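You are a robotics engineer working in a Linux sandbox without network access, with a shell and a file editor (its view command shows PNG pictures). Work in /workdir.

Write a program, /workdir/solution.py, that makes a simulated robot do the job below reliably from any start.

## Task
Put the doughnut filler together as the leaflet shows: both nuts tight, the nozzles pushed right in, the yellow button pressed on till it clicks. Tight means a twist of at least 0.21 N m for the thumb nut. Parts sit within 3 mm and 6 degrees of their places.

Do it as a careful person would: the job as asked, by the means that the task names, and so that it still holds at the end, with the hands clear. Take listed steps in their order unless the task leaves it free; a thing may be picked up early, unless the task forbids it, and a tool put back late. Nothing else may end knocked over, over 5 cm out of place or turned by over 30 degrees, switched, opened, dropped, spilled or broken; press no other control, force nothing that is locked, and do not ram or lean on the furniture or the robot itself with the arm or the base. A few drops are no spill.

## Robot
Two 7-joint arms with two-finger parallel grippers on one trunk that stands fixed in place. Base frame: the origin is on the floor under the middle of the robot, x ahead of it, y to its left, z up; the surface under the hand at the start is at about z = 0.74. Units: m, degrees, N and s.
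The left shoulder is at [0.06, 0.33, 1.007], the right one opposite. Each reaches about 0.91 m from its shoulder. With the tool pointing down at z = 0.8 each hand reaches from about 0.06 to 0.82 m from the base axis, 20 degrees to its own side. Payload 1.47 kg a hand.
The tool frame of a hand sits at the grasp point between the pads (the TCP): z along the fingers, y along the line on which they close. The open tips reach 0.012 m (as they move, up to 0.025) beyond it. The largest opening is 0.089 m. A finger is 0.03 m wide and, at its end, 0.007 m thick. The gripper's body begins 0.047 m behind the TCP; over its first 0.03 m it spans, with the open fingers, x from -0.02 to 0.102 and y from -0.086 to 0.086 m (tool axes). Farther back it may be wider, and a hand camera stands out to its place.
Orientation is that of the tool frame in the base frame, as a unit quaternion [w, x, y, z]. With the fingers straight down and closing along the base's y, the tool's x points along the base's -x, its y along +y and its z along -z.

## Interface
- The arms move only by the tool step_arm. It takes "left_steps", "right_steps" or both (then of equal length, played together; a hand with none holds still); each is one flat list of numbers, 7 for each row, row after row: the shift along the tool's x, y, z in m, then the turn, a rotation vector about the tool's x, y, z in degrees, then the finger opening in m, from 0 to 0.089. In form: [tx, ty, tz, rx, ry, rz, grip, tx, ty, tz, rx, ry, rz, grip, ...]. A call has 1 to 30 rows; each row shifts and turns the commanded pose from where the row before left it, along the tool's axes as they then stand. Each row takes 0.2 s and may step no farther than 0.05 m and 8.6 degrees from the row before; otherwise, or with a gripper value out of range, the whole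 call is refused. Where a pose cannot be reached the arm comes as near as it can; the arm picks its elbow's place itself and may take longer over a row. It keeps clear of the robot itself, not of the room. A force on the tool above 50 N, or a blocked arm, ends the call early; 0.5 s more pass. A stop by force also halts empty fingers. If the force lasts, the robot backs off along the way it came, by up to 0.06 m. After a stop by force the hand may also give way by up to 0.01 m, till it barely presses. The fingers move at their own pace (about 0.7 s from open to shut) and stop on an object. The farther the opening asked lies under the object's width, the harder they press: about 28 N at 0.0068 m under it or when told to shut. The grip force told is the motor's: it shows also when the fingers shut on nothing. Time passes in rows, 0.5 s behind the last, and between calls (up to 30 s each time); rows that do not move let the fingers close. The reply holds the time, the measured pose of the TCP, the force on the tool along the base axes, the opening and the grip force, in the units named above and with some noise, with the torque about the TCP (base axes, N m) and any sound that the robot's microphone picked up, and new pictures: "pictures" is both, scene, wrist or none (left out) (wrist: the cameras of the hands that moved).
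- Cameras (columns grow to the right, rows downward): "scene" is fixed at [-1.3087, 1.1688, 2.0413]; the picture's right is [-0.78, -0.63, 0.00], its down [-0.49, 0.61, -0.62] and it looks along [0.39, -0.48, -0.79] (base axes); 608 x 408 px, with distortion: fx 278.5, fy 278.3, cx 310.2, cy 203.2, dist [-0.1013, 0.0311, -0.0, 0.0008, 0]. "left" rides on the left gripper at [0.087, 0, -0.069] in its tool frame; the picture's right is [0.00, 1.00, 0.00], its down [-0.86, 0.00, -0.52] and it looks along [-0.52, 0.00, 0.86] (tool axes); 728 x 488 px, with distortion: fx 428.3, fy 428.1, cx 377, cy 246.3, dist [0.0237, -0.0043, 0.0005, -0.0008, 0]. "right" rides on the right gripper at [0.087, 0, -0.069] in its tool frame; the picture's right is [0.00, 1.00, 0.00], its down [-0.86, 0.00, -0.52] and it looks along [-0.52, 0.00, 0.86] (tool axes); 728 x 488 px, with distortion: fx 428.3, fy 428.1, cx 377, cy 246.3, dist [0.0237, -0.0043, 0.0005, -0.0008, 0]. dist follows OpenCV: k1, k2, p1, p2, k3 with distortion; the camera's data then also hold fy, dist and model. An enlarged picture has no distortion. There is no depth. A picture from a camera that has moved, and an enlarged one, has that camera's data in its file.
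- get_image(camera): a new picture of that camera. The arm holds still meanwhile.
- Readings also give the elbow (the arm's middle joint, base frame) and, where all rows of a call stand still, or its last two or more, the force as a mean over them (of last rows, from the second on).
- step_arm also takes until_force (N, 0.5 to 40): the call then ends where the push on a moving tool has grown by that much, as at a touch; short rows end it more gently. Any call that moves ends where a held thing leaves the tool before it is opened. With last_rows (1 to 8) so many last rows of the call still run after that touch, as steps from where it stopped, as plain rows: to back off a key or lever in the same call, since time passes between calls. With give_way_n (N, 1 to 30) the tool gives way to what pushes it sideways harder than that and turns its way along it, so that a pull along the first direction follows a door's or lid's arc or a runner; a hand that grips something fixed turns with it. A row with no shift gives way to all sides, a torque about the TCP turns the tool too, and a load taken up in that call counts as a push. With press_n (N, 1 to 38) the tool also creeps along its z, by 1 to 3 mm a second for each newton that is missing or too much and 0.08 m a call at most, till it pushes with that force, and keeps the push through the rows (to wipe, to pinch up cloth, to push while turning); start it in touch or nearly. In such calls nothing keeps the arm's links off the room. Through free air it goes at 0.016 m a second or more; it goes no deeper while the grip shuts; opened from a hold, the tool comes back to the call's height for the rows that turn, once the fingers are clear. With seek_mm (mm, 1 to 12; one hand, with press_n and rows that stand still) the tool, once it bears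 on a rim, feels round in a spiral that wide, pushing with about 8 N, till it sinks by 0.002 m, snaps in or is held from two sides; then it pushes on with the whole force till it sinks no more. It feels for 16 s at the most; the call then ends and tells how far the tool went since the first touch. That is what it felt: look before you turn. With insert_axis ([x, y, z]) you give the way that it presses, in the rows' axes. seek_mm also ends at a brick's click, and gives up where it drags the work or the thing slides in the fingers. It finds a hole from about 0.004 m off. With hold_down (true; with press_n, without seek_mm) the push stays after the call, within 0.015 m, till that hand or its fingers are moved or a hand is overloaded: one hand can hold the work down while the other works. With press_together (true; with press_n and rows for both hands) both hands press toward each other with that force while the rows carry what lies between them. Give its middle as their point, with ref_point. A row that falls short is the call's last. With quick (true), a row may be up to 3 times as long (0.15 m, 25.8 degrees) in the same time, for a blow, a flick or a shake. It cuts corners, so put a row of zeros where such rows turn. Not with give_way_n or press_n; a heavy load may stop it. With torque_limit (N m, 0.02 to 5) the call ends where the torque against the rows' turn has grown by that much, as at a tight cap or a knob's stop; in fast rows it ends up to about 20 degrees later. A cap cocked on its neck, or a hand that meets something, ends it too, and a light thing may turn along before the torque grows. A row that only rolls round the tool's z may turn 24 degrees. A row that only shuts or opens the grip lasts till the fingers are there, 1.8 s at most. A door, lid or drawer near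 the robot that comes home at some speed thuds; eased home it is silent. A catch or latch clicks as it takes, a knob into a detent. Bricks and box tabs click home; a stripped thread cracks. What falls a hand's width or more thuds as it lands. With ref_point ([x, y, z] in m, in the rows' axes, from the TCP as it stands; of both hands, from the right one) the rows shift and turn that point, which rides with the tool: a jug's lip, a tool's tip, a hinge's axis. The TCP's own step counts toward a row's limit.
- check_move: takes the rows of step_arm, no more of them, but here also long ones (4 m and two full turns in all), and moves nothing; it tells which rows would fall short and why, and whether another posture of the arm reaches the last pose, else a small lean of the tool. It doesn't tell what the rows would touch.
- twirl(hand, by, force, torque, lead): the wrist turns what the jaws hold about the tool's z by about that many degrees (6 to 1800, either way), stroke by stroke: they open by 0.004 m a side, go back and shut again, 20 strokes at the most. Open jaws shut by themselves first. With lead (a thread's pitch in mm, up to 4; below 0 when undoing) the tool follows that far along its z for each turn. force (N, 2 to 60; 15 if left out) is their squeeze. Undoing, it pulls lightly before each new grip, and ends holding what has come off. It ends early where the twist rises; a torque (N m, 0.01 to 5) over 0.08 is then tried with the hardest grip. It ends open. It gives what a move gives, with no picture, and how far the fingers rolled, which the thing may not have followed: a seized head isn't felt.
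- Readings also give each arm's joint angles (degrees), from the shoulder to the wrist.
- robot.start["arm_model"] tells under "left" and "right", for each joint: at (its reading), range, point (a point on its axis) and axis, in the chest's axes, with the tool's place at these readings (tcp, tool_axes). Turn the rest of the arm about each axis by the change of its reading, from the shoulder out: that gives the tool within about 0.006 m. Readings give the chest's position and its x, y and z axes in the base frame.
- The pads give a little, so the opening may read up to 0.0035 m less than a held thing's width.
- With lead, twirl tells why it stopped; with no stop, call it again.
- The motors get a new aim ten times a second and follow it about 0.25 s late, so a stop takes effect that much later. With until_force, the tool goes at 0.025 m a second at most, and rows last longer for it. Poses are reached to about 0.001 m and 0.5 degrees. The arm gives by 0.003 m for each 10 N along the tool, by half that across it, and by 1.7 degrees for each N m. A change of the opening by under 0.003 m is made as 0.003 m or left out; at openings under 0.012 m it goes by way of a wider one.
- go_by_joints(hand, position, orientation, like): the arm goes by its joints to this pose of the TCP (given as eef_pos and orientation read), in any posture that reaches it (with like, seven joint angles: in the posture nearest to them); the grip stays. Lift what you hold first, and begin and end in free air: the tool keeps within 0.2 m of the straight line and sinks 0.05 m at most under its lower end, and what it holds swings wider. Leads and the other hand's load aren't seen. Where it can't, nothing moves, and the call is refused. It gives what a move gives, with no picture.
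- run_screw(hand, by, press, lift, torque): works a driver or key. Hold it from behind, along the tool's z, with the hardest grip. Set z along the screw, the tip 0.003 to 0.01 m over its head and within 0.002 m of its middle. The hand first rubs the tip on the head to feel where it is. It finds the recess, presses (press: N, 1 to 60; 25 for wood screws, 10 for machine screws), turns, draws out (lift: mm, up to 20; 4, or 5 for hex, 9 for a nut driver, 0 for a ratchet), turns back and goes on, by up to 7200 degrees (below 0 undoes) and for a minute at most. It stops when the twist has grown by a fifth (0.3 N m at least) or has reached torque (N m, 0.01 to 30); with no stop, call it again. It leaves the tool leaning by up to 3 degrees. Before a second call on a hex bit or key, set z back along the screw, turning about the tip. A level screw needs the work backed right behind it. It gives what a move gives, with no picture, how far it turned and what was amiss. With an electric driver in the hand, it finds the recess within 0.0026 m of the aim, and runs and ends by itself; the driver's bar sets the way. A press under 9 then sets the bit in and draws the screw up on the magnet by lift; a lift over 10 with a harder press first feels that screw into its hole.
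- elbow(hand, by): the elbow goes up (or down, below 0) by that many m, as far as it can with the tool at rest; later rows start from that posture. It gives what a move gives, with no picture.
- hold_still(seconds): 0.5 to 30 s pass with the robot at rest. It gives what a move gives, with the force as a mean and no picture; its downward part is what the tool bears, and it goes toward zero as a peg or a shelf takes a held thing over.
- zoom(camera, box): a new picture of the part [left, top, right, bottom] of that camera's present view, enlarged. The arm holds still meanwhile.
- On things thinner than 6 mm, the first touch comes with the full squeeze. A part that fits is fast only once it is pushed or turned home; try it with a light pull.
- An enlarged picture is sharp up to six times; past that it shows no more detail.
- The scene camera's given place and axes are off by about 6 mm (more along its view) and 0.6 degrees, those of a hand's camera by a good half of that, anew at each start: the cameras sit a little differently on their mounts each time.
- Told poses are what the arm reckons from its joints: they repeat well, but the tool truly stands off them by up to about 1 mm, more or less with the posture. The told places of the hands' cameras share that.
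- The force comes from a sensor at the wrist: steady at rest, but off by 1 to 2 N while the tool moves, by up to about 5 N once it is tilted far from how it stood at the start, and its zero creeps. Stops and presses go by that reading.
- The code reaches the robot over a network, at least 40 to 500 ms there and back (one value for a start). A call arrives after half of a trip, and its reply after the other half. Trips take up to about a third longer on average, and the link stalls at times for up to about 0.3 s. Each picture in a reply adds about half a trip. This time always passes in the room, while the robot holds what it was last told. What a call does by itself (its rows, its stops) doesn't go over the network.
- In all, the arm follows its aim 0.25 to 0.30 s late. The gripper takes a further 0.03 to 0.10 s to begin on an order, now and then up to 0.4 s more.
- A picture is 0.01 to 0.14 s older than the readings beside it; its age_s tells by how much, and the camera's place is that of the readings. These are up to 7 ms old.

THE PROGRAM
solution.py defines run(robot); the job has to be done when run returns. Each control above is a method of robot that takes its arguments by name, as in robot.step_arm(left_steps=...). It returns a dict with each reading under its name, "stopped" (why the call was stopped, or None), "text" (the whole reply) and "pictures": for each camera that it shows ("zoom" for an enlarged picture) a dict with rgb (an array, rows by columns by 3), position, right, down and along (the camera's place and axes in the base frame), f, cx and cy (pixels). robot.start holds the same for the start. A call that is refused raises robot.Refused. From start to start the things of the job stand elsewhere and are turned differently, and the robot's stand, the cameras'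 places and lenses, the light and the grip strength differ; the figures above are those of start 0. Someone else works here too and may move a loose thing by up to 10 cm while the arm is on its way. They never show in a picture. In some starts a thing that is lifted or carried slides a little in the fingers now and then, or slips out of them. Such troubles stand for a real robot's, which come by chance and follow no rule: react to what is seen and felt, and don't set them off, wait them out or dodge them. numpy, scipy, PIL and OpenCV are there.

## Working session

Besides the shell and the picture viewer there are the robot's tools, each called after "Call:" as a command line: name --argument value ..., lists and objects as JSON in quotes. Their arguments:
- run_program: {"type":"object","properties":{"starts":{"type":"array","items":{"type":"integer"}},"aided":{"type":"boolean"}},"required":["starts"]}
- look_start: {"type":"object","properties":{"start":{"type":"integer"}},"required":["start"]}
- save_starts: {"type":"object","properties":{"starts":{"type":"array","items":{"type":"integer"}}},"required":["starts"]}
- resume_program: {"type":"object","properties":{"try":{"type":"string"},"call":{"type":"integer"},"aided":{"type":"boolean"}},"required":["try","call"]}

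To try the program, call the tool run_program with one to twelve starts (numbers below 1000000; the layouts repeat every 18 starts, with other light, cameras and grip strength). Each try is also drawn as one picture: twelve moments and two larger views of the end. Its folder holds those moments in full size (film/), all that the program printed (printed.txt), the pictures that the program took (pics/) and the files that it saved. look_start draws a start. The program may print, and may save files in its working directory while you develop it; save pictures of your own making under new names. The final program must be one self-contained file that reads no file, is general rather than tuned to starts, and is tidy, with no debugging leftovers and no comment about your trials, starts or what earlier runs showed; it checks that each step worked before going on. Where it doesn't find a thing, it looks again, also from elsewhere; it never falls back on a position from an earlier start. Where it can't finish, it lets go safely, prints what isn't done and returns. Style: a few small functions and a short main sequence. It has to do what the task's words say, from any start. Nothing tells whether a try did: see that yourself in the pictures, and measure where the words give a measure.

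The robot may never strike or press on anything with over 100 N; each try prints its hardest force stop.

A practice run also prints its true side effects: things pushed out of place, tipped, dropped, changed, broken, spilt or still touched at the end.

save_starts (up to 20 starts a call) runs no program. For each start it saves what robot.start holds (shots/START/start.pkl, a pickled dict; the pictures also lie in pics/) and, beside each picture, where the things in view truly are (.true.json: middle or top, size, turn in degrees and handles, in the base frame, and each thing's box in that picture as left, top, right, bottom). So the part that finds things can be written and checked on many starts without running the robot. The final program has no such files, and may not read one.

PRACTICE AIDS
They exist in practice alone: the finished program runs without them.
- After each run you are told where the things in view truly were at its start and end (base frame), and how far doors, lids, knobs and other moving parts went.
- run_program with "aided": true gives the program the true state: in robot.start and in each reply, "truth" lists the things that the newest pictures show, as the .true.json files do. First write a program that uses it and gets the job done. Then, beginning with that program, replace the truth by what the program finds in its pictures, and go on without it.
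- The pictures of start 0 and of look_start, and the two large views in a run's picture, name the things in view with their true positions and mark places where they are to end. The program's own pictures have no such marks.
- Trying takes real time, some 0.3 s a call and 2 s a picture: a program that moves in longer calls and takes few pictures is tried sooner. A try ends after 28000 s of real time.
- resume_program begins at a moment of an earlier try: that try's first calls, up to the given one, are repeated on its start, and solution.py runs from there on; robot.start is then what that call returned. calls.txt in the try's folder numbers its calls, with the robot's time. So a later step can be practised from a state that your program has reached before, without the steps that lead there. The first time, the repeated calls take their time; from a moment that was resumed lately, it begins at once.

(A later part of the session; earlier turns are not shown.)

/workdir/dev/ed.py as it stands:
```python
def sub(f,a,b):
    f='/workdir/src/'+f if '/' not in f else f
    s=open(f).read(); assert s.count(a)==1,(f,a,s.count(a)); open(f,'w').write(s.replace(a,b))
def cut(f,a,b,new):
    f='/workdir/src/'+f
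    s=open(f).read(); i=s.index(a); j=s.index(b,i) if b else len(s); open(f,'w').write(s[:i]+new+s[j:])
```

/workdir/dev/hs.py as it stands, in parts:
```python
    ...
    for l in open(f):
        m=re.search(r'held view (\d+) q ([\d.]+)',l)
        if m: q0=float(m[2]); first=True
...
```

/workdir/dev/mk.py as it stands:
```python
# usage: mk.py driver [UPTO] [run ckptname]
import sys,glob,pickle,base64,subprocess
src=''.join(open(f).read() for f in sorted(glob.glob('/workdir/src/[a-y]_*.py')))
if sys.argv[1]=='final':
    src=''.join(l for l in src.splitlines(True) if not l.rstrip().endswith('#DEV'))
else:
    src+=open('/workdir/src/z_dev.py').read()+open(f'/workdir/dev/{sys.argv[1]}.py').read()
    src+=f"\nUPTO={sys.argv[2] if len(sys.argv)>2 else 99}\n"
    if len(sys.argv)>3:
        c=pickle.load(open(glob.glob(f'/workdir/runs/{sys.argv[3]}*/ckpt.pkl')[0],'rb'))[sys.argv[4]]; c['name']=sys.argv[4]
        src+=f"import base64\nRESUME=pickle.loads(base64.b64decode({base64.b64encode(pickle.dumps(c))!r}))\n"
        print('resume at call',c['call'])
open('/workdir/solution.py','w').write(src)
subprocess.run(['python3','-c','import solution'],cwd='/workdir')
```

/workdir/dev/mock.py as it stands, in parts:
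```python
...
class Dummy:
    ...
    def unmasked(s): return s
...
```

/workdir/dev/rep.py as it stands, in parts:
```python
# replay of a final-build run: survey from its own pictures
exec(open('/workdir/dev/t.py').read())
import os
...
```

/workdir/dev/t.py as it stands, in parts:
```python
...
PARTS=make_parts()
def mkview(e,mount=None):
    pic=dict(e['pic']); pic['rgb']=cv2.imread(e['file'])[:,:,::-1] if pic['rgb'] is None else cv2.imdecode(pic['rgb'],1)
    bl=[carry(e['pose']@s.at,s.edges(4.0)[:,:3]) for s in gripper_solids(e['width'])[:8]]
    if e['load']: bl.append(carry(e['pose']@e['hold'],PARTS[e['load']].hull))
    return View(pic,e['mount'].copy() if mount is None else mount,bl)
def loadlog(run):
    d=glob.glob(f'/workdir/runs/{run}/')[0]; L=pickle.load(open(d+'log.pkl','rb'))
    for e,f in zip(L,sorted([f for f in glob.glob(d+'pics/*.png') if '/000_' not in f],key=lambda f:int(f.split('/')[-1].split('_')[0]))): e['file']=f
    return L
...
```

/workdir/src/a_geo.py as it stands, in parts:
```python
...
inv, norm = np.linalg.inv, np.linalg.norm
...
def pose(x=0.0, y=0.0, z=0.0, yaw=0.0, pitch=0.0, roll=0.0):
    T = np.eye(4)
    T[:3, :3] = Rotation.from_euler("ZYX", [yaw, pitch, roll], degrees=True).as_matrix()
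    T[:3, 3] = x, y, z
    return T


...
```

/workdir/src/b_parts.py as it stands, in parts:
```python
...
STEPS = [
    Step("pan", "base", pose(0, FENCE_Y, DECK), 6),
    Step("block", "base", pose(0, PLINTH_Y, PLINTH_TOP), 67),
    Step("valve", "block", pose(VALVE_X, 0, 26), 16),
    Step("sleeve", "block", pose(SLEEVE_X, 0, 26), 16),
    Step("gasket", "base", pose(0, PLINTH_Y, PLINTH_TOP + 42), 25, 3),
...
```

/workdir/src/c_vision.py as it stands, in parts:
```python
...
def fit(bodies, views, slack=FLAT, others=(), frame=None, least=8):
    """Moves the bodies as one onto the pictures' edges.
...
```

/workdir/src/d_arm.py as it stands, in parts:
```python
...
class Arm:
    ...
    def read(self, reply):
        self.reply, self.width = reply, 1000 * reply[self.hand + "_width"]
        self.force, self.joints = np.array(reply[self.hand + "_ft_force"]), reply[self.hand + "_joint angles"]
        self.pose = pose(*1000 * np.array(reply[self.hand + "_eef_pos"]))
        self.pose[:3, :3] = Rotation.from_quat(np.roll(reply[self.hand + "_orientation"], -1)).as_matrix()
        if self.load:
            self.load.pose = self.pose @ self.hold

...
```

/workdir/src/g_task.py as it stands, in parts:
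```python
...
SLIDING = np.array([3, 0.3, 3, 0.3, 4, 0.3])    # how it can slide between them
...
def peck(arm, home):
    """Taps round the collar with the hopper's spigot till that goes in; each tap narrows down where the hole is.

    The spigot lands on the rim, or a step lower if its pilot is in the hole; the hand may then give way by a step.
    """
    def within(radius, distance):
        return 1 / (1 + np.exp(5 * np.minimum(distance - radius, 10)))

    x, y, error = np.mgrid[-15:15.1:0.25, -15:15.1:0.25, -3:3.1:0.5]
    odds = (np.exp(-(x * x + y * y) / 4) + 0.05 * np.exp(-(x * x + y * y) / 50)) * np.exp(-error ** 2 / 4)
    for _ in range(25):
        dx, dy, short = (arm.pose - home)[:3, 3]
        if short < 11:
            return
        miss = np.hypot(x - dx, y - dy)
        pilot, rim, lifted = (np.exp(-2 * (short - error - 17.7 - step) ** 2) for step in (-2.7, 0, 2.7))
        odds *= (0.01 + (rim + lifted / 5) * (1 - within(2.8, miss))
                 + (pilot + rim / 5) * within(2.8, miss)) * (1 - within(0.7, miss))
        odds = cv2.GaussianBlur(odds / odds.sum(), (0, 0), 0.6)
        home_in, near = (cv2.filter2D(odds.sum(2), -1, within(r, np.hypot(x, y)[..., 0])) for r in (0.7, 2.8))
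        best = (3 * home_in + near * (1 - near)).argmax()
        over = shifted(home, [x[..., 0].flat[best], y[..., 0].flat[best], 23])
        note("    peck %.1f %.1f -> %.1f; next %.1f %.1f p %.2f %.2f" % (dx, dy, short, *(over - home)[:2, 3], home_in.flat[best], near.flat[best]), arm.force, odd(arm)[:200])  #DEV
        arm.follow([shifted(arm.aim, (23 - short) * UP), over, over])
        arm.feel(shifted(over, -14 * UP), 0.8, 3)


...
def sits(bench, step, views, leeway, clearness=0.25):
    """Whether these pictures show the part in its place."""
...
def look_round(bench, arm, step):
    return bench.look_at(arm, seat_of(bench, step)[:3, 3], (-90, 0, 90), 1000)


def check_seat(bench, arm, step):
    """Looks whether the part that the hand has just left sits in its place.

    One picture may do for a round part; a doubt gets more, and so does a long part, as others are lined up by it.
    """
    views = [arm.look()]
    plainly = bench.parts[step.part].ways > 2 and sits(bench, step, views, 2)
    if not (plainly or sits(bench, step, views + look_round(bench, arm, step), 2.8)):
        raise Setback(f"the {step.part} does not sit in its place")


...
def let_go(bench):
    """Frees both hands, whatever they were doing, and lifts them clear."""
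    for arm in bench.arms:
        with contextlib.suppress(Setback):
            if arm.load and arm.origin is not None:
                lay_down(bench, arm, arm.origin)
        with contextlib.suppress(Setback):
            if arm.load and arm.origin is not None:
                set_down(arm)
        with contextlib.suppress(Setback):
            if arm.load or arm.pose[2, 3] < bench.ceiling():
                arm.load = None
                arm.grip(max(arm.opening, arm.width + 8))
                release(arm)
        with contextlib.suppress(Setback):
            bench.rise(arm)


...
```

```bash
cd /workdir; sed -n '/== hopper/,/== lid/p' runs/041_start224/notes.txt | grep -v "   find [0-9]" | cut -c1-130 | awk '/peck /{n++; if(n>6 && n%5) next} {print}'
```

```text
[461 1427s] == hopper 02:45:28 cpu 216
[464 1442s]   go: off by 2.3
[466 1444s] pick hopper right lean 15 view 106 q 0.07 moved [-0.65  4.38  0.   -0.   -0.    0.  ]
[466 1444s] SETBACK the hopper is not where it was [ 796.49 -280.82  744.    -89.85    0.     -0.  ]
[468 1447s]   go: off by 3.0
[477 1466s]   find known hopper [107, 108, 109] [0.05 0.1  0.15]
[486 1519s]   find known hopper [110, 111, 112, 113] [0.75 0.1  0.14]
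[486 1519s]   FIND hopper 0.75 round [ 796.49 -280.82] at [ 785.91 -418.37  781.79] [14.66  0.   65.  ]
[488 1528s]   go: off by 2.2
[489 1529s]   go: off by 2.1
[491 1531s] pick hopper right lean 31 view 114 q 0.49 moved [-4.08 -0.83  1.77  0.72  1.55  0.01]
[494 1536s]   gripped 0.0 22.5 force [-0.2  0.8 -0.4] off [-0.34  0.39  0.29  0.05 -0.21 -0.28]
[494 1536s] SETBACK the hopper is not between the fingers [ 765.72 -357.29  750.94   16.37    0.     65.  ]
[504 1560s]   find known hopper [115, 116, 117] [0.21 0.1  0.16]
[504 1560s]   FIND hopper 0.70 round [ 784.37 -420.77] at [ 759.87 -417.12  779.59] [ 12.34 -16.    64.99]
[507 1597s] pick hopper right lean 43 view 118 q 0.54 moved [ 7.19 -2.1  -0.38 -1.3  -2.84 -0.86]
[510 1602s]   gripped 8.8 27.5 force [ 0.4  1.  -0.5] off [ 0.51  0.03 -0.16 -0.19 -0.15 -0.14]
[511 1603s]   held view 119 q 0.43 side [-0.    1.46 -0.    0.04  0.    0.  ] seen [ 1.3  -0.18 -3.72  0.03 -5.45  0.07]
[512 1605s]   lifted 8.8 force [ 0.1  0.6 -2.7]
[515 1616s]   carried [ 95. 102. 109. 117. 125. 134. 150. 186. 261. 321. 352. 353. 324.] off 0.9  [ 16.   33.3  29.3  70.7 -15.9  
[516 1617s]   machine view [120] q 0.64 moved [-0.43 -0.14 -1.16 -0.34]
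[516 1617s]   host moved [ 0.15 -0.06  0.   -0.03]
[516 1617s]   hold view 120 q 0.38 0.62 slid 4.9 [ 1.1   1.16 -2.96  0.26 -1.11  0.29]
[518 1622s]   machine view [120, 121] q 0.65 moved [-0.04  0.05  0.25 -0.03]
[518 1622s]   host moved [ 0.01 -0.08  0.    0.09]
[518 1622s]   hold view 121 q 0.56 0.78 slid 15.2 [-0.5  -0.02  3.79  0.14  5.77  0.18]
[521 1630s]   lowered True short 14.9 off [ 0.17 -0.02  0.08  0.19  0.37  0.14] [ 0.4  0.7 -1.2] [-0.05, -0.05, -0.04] 
[521 1630s]     peck 0.1 0.1 -> 14.9; next -0.8 -1.0 p 0.10 0.67 [ 0.4  0.7 -1.2] stopped in row 7 (right hand): the force on the 
[523 1635s]     peck -0.4 -0.4 -> 15.1; next 1.2 -0.8 p 0.10 0.63 [ 0.   0.9 -1.7] stopped in row 15 (right hand): the force on th
[525 1641s]     peck 1.4 -0.7 -> 15.2; next 0.8 1.0 p 0.13 0.63 [ 0.2  0.7 -1.8] stopped in row 15 (right hand): the force on the 
[527 1646s]     peck 1.4 0.7 -> 14.8; next 0.0 1.0 p 0.14 0.64 [ 0.   0.9 -1.8] stopped in row 15 (right hand): the force on the t
[529 1652s]     peck 0.0 1.2 -> 15.3; next 0.2 -0.8 p 0.13 0.58 [-0.1  0.9 -1.9] stopped in row 15 (right hand): the force on the 
[531 1657s]     peck 0.6 -0.7 -> 15.2; next -0.8 0.2 p 0.10 0.49 [ 0.   0.8 -2.1] stopped in row 15 (right hand): the force on the
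[539 1679s]     peck 0.2 0.2 -> 15.2; next 0.0 -0.8 p 0.05 0.25 [ 0.1  0.7 -1.8] stopped in row 15 (right hand): the force on the 
[549 1706s]     peck 2.0 0.2 -> 14.7; next 0.8 1.0 p 0.03 0.09 [-0.3  1.1 -1.7] stopped in row 16 (right hand): the force on the t
[559 1734s]     peck 1.2 -5.2 -> 15.4; next 0.8 5.8 p 0.01 0.10 [-0.1  0.7 -1.9] stopped in row 14 (right hand): the force on the 
[569 1761s]     peck -7.5 -0.8 -> 15.5; next -3.5 6.5 p 0.01 0.08 [ 0.1  0.8 -1.9] stopped in row 15 (right hand): the force on th
[571 1766s]   pecked True short 15.5 off [ 2.75 -6.49  1.19 -0.12 -0.01  0.23] [ 0.4  0.8 -1.8] [-0.06, -0.05, -0.04] 
[574 1771s]   carried [323. 323.] off 1.4  [ 20.3  36.2  26.2  63.2 -16.2  58.6  -0.2]
[575 1772s]   machine view [122] q 0.61 moved [-0.04 -0.15 -0.    0.12]
[575 1772s]   host moved [-0.06 -0.08 -0.    0.14]
[575 1772s]   hold view 122 q 0.70 0.79 slid 0.4 [-0.22  0.08  0.14  0.05  0.19  0.1 ]
[577 1777s]   machine view [122, 123] q 0.62 moved [ 0.13  0.03 -0.04  0.03]
[577 1777s]   host moved [-0.02 -0.01 -0.    0.  ]
[577 1777s]   hold view 123 q 0.70 0.77 slid 1.0 [ 0.   -0.01  0.19  0.08  0.34  0.11]
[579 1783s]   lowered True short 15.1 off [ 0.11  0.05  0.05 -0.01  0.   -0.12] [ 0.   0.8 -2. ] [-0.06, -0.02, -0.03] 
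[587 1804s]     peck -0.1 1.1 -> 14.8; next 1.5 0.0 p 0.13 0.55 [ 0.5  1.  -1.7] stopped in row 15 (right hand): the force on the 
[597 1831s]     peck 1.4 0.4 -> 15.4; next 0.8 -1.0 p 0.04 0.17 [ 0.2  1.  -1.7] stopped in row 14 (right hand): the force on the 
[607 1858s]     peck -0.9 0.4 -> 15.7; next 0.8 0.8 p 0.02 0.09 [ 0.4  1.2 -1.7] stopped in row 14 (right hand): the force on the 
[617 1884s]     peck 2.7 -5.2 -> 15.7; next 5.2 2.2 p 0.01 0.12 [ 0.3  1.  -2.1] stopped in row 14 (right hand): the force on the 
[627 1914s]     peck 3.5 4.0 -> 15.2; next 6.5 4.8 p 0.33 0.89 [ 0.3  1.  -2.2] stopped in row 15 (right hand): the force on the t
[629 1920s]   pecked True short 13.4 off [ 7.86  1.31  3.72 -0.11  0.1   0.12] [ 0.1  1.1 -2.1] [-0.12, -0.08, -0.06] 
[632 1924s]   carried [323. 323.] off 0.8  [ 21.7  35.7  23.8  63.2 -13.8  58.3  -1.9]
[633 1926s]   machine view [124] q 0.61 moved [-0.15  0.37  0.44 -0.08]
[633 1926s]   host moved [ 0.02  0.17 -0.   -0.02]
[633 1926s]   searched fingers q 0.79 0.79
[633 1926s]   hold view 124 q 0.17 0.79 slid 6.2 [-0.68 -0.28  0.95  0.03  2.7   0.09]
[635 1931s]   machine view [124, 125] q 0.59 moved [ 0.01 -0.27 -0.01  0.  ]
[635 1931s]   host moved [-0.02  0.43 -0.   -0.26]
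[635 1931s]   hold view 125 q 0.59 0.77 slid 0.3 [-0.11  0.27 -0.04  0.01  0.06 -0.01]
[637 1937s]   lowered True short 14.6 off [ 0.34  0.46  0.15 -0.28  0.04  0.06] [ 0.1  1.2 -0.7] [-0.11, -0.06, -0.06] 
[645 1960s]     peck -0.1 -0.4 -> 14.6; next 0.5 0.8 p 0.13 0.63 [ 0.5  1.2 -1.9] stopped in row 15 (right hand): the force on the
[655 1988s]     peck 0.8 -0.8 -> 14.8; next 0.2 0.8 p 0.05 0.22 [ 0.2  1.2 -2. ] stopped in row 15 (right hand): the force on the 
[665 2015s]     peck 2.6 4.1 -> 14.8; next 5.0 -1.2 p 0.01 0.11 [ 0.2  0.7 -2.1] stopped in row 15 (right hand): the force on the 
[675 2042s]     peck -2.9 -4.9 -> 15.3; next 6.2 2.5 p 0.01 0.09 [ 0.1  0.9 -1.9] stopped in row 15 (right hand): the force on the
[685 2070s]     peck 8.6 -1.9 -> 15.0; next 5.0 7.0 p 0.01 0.08 [ 0.1  1.  -1.6] stopped in row 15 (right hand): the force on the 
[687 2076s]   pecked True short 14.0 off [ 7.58 -1.57  3.11  0.51 -0.14  0.1 ] [ 0.1  0.8 -2.2] [-0.1, -0.05, -0.04] 
[688 2077s] SETBACK the hopper does not go on [621.68 151.25 883.64 118.54  -0.11   0.22]
[692 2089s]   carried [331. 356. 353. 346. 271. 196. 152. 137. 128. 119. 111. 104.  97.] off 1.7  [-31.9  65.8  10.7  46.3  36.5  
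[693 2091s]   go: off by 2.4
[699 2100s]   go: off by 9.2
[700 2102s]   go: off by 8.6
[701 2103s]   go: off by 6.8
[703 2106s]   go: off by 7.4
[711 2123s]   find known hopper [126, 127, 128] [0.65 0.1  0.17]
[711 2123s]   FIND hopper 0.65 round [ 762.78 -416.88] at [ 758.41 -414.03  779.93] [-1.09 14.31 65.25]
[714 2160s] pick hopper right lean 54 view 129 q 0.52 moved [ 5.74  1.66 -0.11 -1.05 -2.25  0.65]
[717 2166s]   gripped 9.2 27.5 force [0.1 0.8 0. ] off [ 0.16 -0.    0.76 -0.16  0.05 -0.23]
[718 2167s]   held view 130 q 0.29 side [-0.    1.12 -0.   -0.6  -0.    0.  ] seen [-1.67  0.08 -2.3   0.01 -1.97  0.04]
[719 2170s]   lifted 9.2 force [ 0.   0.7 -2.6]
[722 2181s]   carried [ 86.  96. 107. 117. 128. 138. 148. 191. 266. 328. 357. 362. 337.] off 1.2  [ 14.9  32.4  31.   70.3 -16.8  
[723 2182s]   machine view [131] q 0.63 moved [ 0.26 -0.51 -1.39  0.22]
[723 2182s]   host moved [ 0.05 -0.35  0.   -0.04]
[723 2182s]   hold view 131 q 0.34 0.76 slid 3.6 [-1.15  1.06 -1.49  0.45  1.56  0.66]
[725 2187s]   machine view [131, 132] q 0.64 moved [-0.06  0.42  0.59 -0.22]
[725 2187s]   host moved [-0.04 -0.14  0.    0.13]
[725 2187s]   hold view 132 q 0.63 0.78 slid 0.5 [-0.19  0.29  0.1   0.11  0.22  0.17]
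[727 2193s]   lowered True short 17.2 off [ 0.57  1.72  0.33 -0.07  0.09  0.2 ] [-0.2  1.  -1.7] [-0.15, -0.02, -0.06] 
[735 2213s]     peck 1.2 3.2 -> 17.0; next -3.0 3.5 p 0.01 0.10 [ 0.6  1.2 -1.5] stopped in row 12 (right hand): the force on the 
[745 2236s]     peck -5.4 -0.8 -> 17.2; next 5.8 -3.2 p 0.01 0.08 [ 0.4  0.8 -1.3] stopped in row 11 (right hand): the force on th
[755 2262s]     peck 2.8 6.4 -> 17.2; next 5.8 5.0 p 0.25 0.89 [ 0.4  0.9 -1.6] stopped in row 11 (right hand): the force on the t
[763 2284s]   pecked False short 8.3 off [ 5.21  0.25  2.83 -0.24 -0.15 -0.04] [ 0.4  0.8 -2.4] [-0.17, 0.0, -0.04] 
[764 2285s]   lowered False short -0.2 off [ 5.16  0.89  2.81 -0.21 -0.11  0.06] [0.2 0.3 0.3] [-0.11, 0.0, -0.03] 
[767 2289s]   machine view [133] q 0.50 moved [ 0.03 -0.33  1.34  0.31]
[767 2289s]   placed view [133] q 0.85 misfit [ 0.37 -0.08  0.32]
[767 2289s] == lid 03:05:38 cpu 392
```

```bash
cd /workdir; cat > /tmp/q.py <<'EOF'
exec(open('/workdir/dev/t.py').read())
import re
for d in sorted(glob.glob('/workdir/runs/0[234]*/notes.txt')):
    run=d.split('/')[-2]
    if int(run[:3])<24: continue
    t=open(d).read()
    if '== hopper' not in t or '== lid' not in t: continue
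    t=t[t.index('== hopper'):t.index('== lid')]
    t=t[t.rindex('pick hopper'):]
    offs=re.findall(r'lowered \w+ short (\S+) off \[([^]]*)\]',t); hv=re.findall(r'hold view (\d+) q (\S+) (\S+)',t)
    if not offs or not hv: continue
    try: L=loadlog(run)
    except Exception: continue
    i=int(hv[-1][0]); e=L[i]; pk=int(re.search(r'view (\d+)',t).group(1)); up=L[pk+1]['poses']['hopper'][2,2]
    h=PARTS['hopper']; v=mkview(e).unmasked(); h.pose=e['pose']@e['seen']; q=fit([h],[v],SLIDING,frame=e['pose']); q=fit([h],[v],SLIDING,frame=e['pose']); now=inv(e['pose'])@h.pose
    # truth: tool pose at release (next view is 50 back along z) and seat
    e2=L[i+1]; tool=e2['pose']@pose(z=50); seat=e2['poses']['plate']@STEPS[13].seat
    def err(H): return ((seat-tool@H)[:3,3]*[1,1,0]@tool[:3,:3])
    print(run,'up %.2f'%up,'q %.2f'%q,'off',np.array(offs[-1][1].split(),float)[:3],'| used',((seat-e2['poses']['hopper'])[:3,3]*[1,1,0]@tool[:3,:3]),'| seen alone',err(now), 'pecks',t.count('peck '))
EOF
OMP_NUM_THREADS=1 python3 /tmp/q.py
```

```text
024_start101 up 1.00 q 0.71 off [ 0.07  0.41 -0.  ] | used [0.07 0.05 0.  ] | seen alone [-0.09 -0.24 -0.  ] pecks 0
024_start102 up 1.00 q 0.76 off [-0.35  0.29 -0.  ] | used [-0.14  0.26  0.  ] | seen alone [ 1.67 -0.85 -0.  ] pecks 0
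024_start104 up 0.42 q 0.50 off [1.14 2.12 0.6 ] | used [-1.08 -2.19 -0.57] | seen alone [-0.05 -1.52 -0.  ] pecks 5
024_start105 up 0.56 q 0.53 off [-5.01  1.51 -3.2 ] | used [ 4.81 -2.24  3.09] | seen alone [ 8.82 -1.78  5.65] pecks 12
024_start107 up 1.00 q 0.70 off [-1.52 -0.02 -0.41] | used [1.41 0.12 0.38] | seen alone [0.25 0.55 0.07] pecks 2
029_start200 up 1.00 q 0.76 off [ 0.12 -0.72  0.  ] | used [ 0.61  0.73 -0.01] | seen alone [ 0.28  0.98 -0.01] pecks 1
029_start201 up 1.00 q 0.72 off [-0.49 -0.04  0.  ] | used [ 0.55 -0.05  0.  ] | seen alone [ 0.25  0.66 -0.01] pecks 0
029_start202 up 1.00 q 0.79 off [ 1.36 -0.63 -0.  ] | used [-0.64  0.55  0.01] | seen alone [-0.73 -1.25 -0.01] pecks 1
029_start203 up 1.00 q 0.55 off [-1.35  3.98 -0.86] | used [ 1.49 -3.52  0.94] | seen alone [ 1.27 -0.8   0.75] pecks 13
029_start205 up 1.00 q 0.49 off [-6.16  1.76 -1.5 ] | used [ 6.06 -1.47  1.47] | seen alone [-0.92 -0.63 -0.21] pecks 50
029_start206 up 0.42 q 0.55 off [-0.55  7.46 -0.8 ] | used [ 3.62 -5.15  3.68] | seen alone [ 8.22 -3.91  7.93] pecks 41
029_start207 up 1.00 q 0.65 off [-0.04  0.69  0.02] | used [ 0.28 -0.67 -0.08] | seen alone [-0.77  0.38  0.21] pecks 1
029_start209 up 1.00 q 0.73 off [-0.14  0.94 -0.01] | used [ 0.46 -0.63  0.  ] | seen alone [-0.58  0.04 -0.  ] pecks 0
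029_start210 up 1.00 q 0.74 off [ 0.29 -0.24  0.  ] | used [-1.    0.61 -0.  ] | seen alone [-0.01 -1.2  -0.01] pecks 3
029_start211 up 1.00 q 0.65 off [-0.41  0.98  0.  ] | used [ 0.92 -0.19 -0.  ] | seen alone [-0.03 -1.8  -0.01] pecks 0
032_start212 up 0.42 q 0.47 off [-1.09  2.5  -0.69] | used [ 0.67 -2.15  0.45] | seen alone [ 0.7  -1.85  0.46] pecks 4
032_start220 up 1.00 q 0.63 off [0.27 0.17 0.  ] | used [ 0.02 -0.03  0.  ] | seen alone [1.   0.48 0.  ] pecks 0
039_start217 up 1.00 q 0.71 off [-0.95 -0.35  0.  ] | used [1.51 0.9  0.  ] | seen alone [-0.33 -0.63  0.  ] pecks 4
039_start234 up 1.00 q 0.67 off [-0.05  0.51  0.  ] | used [-0.56 -0.26 -0.  ] | seen alone [-0.12 -0.45  0.  ] pecks 0
039_start235 up 1.00 q 0.63 off [-0.23 -0.87  0.  ] | used [ 0.5  0.8 -0. ] | seen alone [ 0.17 -0.08 -0.  ] pecks 0
041_start224 up 0.41 q 0.79 off [5.16 0.89 2.81] | used [-4.78 -1.   -2.57] | seen alone [ 2.54 -1.03  1.33] pecks 18
041_start236 up 1.00 q 0.65 off [-1.58  0.18  0.  ] | used [ 2.68 -0.55 -0.03] | seen alone [ 1.79 -0.06 -0.02] pecks 2
041_start237 up 1.00 q 0.70 off [ 0.28 -0.3  -0.  ] | used [ 0.58  0.33 -0.  ] | seen alone [ 0.42 -0.24 -0.  ] pecks 1
041_start238 up 1.00 q 0.61 off [-0.76 -0.16  0.  ] | used [ 0.78  0.54 -0.  ] | seen alone [ 1.09  1.36 -0.  ] pecks 1
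041_start239 up 1.00 q 0.55 off [-1.8   2.36 -1.1 ] | used [ 1.85 -2.64  1.14] | seen alone [ 1.18 -0.87  0.71] pecks 9
041_start240 up 1.00 q 0.67 off [-0.13 -0.13  0.  ] | used [ 0.9   0.36 -0.  ] | seen alone [2.19 0.57 0.  ] pecks 0
041_start241 up 1.00 q 0.56 off [-0.52  1.95 -0.33] | used [ 0.24 -1.81  0.17] | seen alone [ 0.46 -1.07  0.28] pecks 5
041_start242 up 0.42 q 0.82 off [-0.94  0.76 -0.92] | used [ 1.02 -1.12  1.  ] | seen alone [ 2.46 -0.47  2.42] pecks 3
041_start243 up 1.00 q 0.61 off [-0.73  0.78  0.19] | used [ 1.2  -1.07 -0.32] | seen alone [ 1.11  0.84 -0.27] pecks 10
041_start244 up 1.00 q 0.72 off [-0.72  0.62 -0.18] | used [ 0.64 -0.11  0.17] | seen alone [0.87 0.6  0.24] pecks 0
041_start245 up 1.00 q 0.72 off [ 0.19 -0.47  0.  ] | used [ 0.45  0.44 -0.  ] | seen alone [ 1.36  0.79 -0.01] pecks 0
041_start246 up 1.00 q 0.79 off [-0.56 -0.99 -0.  ] | used [0.84 0.55 0.  ] | seen alone [ 1.22 -0.33 -0.  ] pecks 2
```

```bash
cd /workdir; python3 - <<'EOF'
exec(open('/workdir/dev/ed.py').read())
sub('g_task.py','    for _ in range(25):\n        dx, dy, short','    for _ in range(40):\n        dx, dy, short')
sub('g_task.py','''    plainly = bench.parts[step.part].ways > 2 and sits(bench, step, views, 2)
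    if not (plainly or sits(bench, step, views + look_round(bench, arm, step), 2.8)):
''','''    with contextlib.suppress(Setback):
        if bench.parts[step.part].ways > 2 and sits(bench, step, views, 2):
            return
    if not sits(bench, step, views + look_round(bench, arm, step), 2.8):
''')
EOF
OMP_NUM_THREADS=1 python3 dev/mock.py 3 | tail -1; python3 dev/mk.py final; python3 dev/lint.py; wc -l solution.py; grep -n "DEV\|note(\|open(" solution.py; awk 'length>120' solution.py; diff dev/final_034.py solution.py
```

```text
layout 3 sim 570 calls 300 cpu 15
unused def run
undefined {'refusal', 'setback'}
lines 1853 long []
longest functions [(22, 'find'), (22, 'pick_out'), (23, 'peck'), (24, 'blue_boards'), (27, 'posture'), (45, 'make_parts')]
['print("The button was pressed as hard as the hand can, but no click was heard.")', 'print(f"{part.name}: {setback}")', 'print(f"Not finished: {setback}. Still to be fitted: {\', \'.join({step.part: None for step in to_do})}.")']
1853 solution.py
29c29,33
<     """No way was found for a move, so nothing has moved."""
---
>     """No way was found for a move, so it was not begun."""
> 
> 
> class Cramped(Setback):
>     """An arm fell short on a straight way, though it met nothing."""
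227c231,235
<         clear = width < 5 or gap(self, np.eye(4), gripper(width + 3), T) > 0
---
>         if width < 5:       # a round wall, which curves in upon the inner finger to either side
>             fingers = carry(T, np.vstack(gripper(width).clouds[:8]))
>             clear = np.abs(fingers[fingers[:, 2] < self.hull[:, 2].max(), 0]).max() < 27
>         else:
>             clear = gap(self, np.eye(4), gripper(width + 3), T) > 0
740c748
<         self.force = np.array(reply[self.hand + "_ft_force"])
---
>         self.force, self.joints = np.array(reply[self.hand + "_ft_force"]), reply[self.hand + "_joint angles"]
792,793c800,803
<         if stopped or self.off(T) > 8:
<             raise Setback(f"the {self.hand} hand did not arrive ({stopped or 'out of reach'})")
---
>         if stopped:
>             raise Setback(f"the {self.hand} hand was stopped: {stopped}")
>         if self.off(T) > 8:
>             raise Cramped(f"the {self.hand} hand did not arrive")
798,799c808,809
<     def swing(self, T):
<         """Goes by the joints; for use between poses high over the table."""
---
>     def swing(self, T, like=None):
>         """Goes by the joints, into the easiest posture or one like that given; for use high over the table."""
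805c815
<                      orientation=orientation.tolist(), like=joints.tolist()):
---
>                      orientation=orientation.tolist(), like=like or joints.tolist()):
888c898,901
<             arm.go(high, 20 if arm.load else 35)
---
>             try:
>                 arm.go(high, 20 if arm.load else 35)
>             except Cramped:
>                 arm.swing(high, list(arm.joints))
904c917,921
<             arm.swing(high)
---
>             try:
>                 arm.swing(high)
>             except NoWay:
>                 arm.swing(self.above(between(arm.aim, high, 0.5), arm.load, arm.hold, SWING_MARGIN))
>                 arm.swing(high)
910c927
<         roll = arm.side * (arm.reply[arm.hand + "_joint angles"][6] - posture(arm.side, T)[0][6])
---
>         roll = arm.side * (arm.joints[6] - posture(arm.side, T)[0][6])
1028,1029c1045,1049
< def settle(part, place, views, others, ground):
<     """Fits a part from a rough pose; returns how credible the outcome is, from 0 to about 1, and the pose."""
---
> def settle(part, place, views, others, ground=None):
>     """Fits a part from a rough pose over the ground, or else from one of its rests.
> 
>     Returns how credible the outcome is, from 0 to about 1, and the pose.
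>     """
1037c1057
<     part.pose = laid_flat(part, ground)
---
>     part.pose = place if ground is None else laid_flat(part, ground)
1050c1070,1071
<     found = [settle(part, place, views, others, ground) for place in [last, *seats, *rests]]
---
>     found = [settle(part, place, views, others, ground) for place in [last, *seats]]
>     found += [settle(part, place, views, others) for place in rests]
1333c1354
< PITCH, TIGHT = 1.25, 0.3
---
> PITCH, TIGHT, STROKE = 1.25, 0.3, 180           # the nuts' thread in mm, their twist in N m, a turn of the wrist
1545c1566
<     for _ in range(25):
---
>     for _ in range(40):
1611a1633,1644
> def wrist_angle(arm):
>     """How far the wrist is rolled from its middle, in the sense that tightens."""
>     return -arm.side * arm.joints[6]
> 
> 
> def wind_back(arm, point):
>     """Rolls the open hand back round a nut by whole lobes, and sets it upright over this point."""
>     back = 60 * round((wrist_angle(arm) + STROKE / 2) / 60)
>     yaw = np.degrees(np.arctan2(-arm.pose[0, 1], arm.pose[1, 1]))
>     return arm.follow(arm.path(pose(*point, yaw + back) @ DOWN, 2, -back))
> 
> 
1613c1646,1649
<     """Turns a nut that sits on its stud down to its place, or on till it is tight."""
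---
>     """Turns a nut that sits on its stud down to its place, or on till it is tight.
> 
>     Each stroke is asked for singly, so that the wrist keeps to the middle of its range.
>     """
1618c1654
<     nut, arm.load, rolled = arm.load, None, 0
---
>     nut, arm.load, rolled, stopped = arm.load, None, 0, None
1620,1628c1656,1660
<     arm.opening = arm.grasp.opening - 5
<     while rolled < (3600 if step.fastening == "tighten" else 360 * left / PITCH):
<         stopped = arm.call("twirl", hand=arm.hand, by=720, force=20, torque=TIGHT, lead=PITCH)
<         rolled += abs(arm.reply["fingers rolled"])
<         arm.opening = arm.width
<         if stopped:
<             break
<         yaw = np.degrees(np.arctan2(-arm.pose[0, 1], arm.pose[1, 1]))
<         arm.go(pose(*start - UP * min(left, rolled * PITCH / 360), yaw) @ DOWN, 2)
---
>     while not stopped and rolled < (3600 if step.fastening == "tighten" else 360 * left / PITCH):
>         stroke = max(STROKE / 2 - wrist_angle(arm), 6)
>         stopped = arm.call("twirl", hand=arm.hand, by=stroke, force=20, torque=TIGHT, lead=PITCH)
>         arm.opening, rolled = arm.width, rolled + stroke
>         stopped = stopped or wind_back(arm, start - UP * min(left, rolled * PITCH / 360))
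1711,1712c1743,1746
<     plainly = bench.parts[step.part].ways > 2 and sits(bench, step, views, 2)
<     if not (plainly or sits(bench, step, views + look_round(bench, arm, step), 2.8)):
---
>     with contextlib.suppress(Setback):
>         if bench.parts[step.part].ways > 2 and sits(bench, step, views, 2):
>             return
>     if not sits(bench, step, views + look_round(bench, arm, step), 2.8):
1756c1790
< def attempt(bench, part, action, tries=6):
---
> def attempt(bench, part, action, tries=10):
1761a1796
>         grips = len(bench.tried)
1768c1803
<             bench.shunned = [] if isinstance(setback, NoWay) and bench.shunned else bench.tried[1:]
---
>             bench.shunned = bench.tried[1:] if len(bench.tried) > grips else []
```

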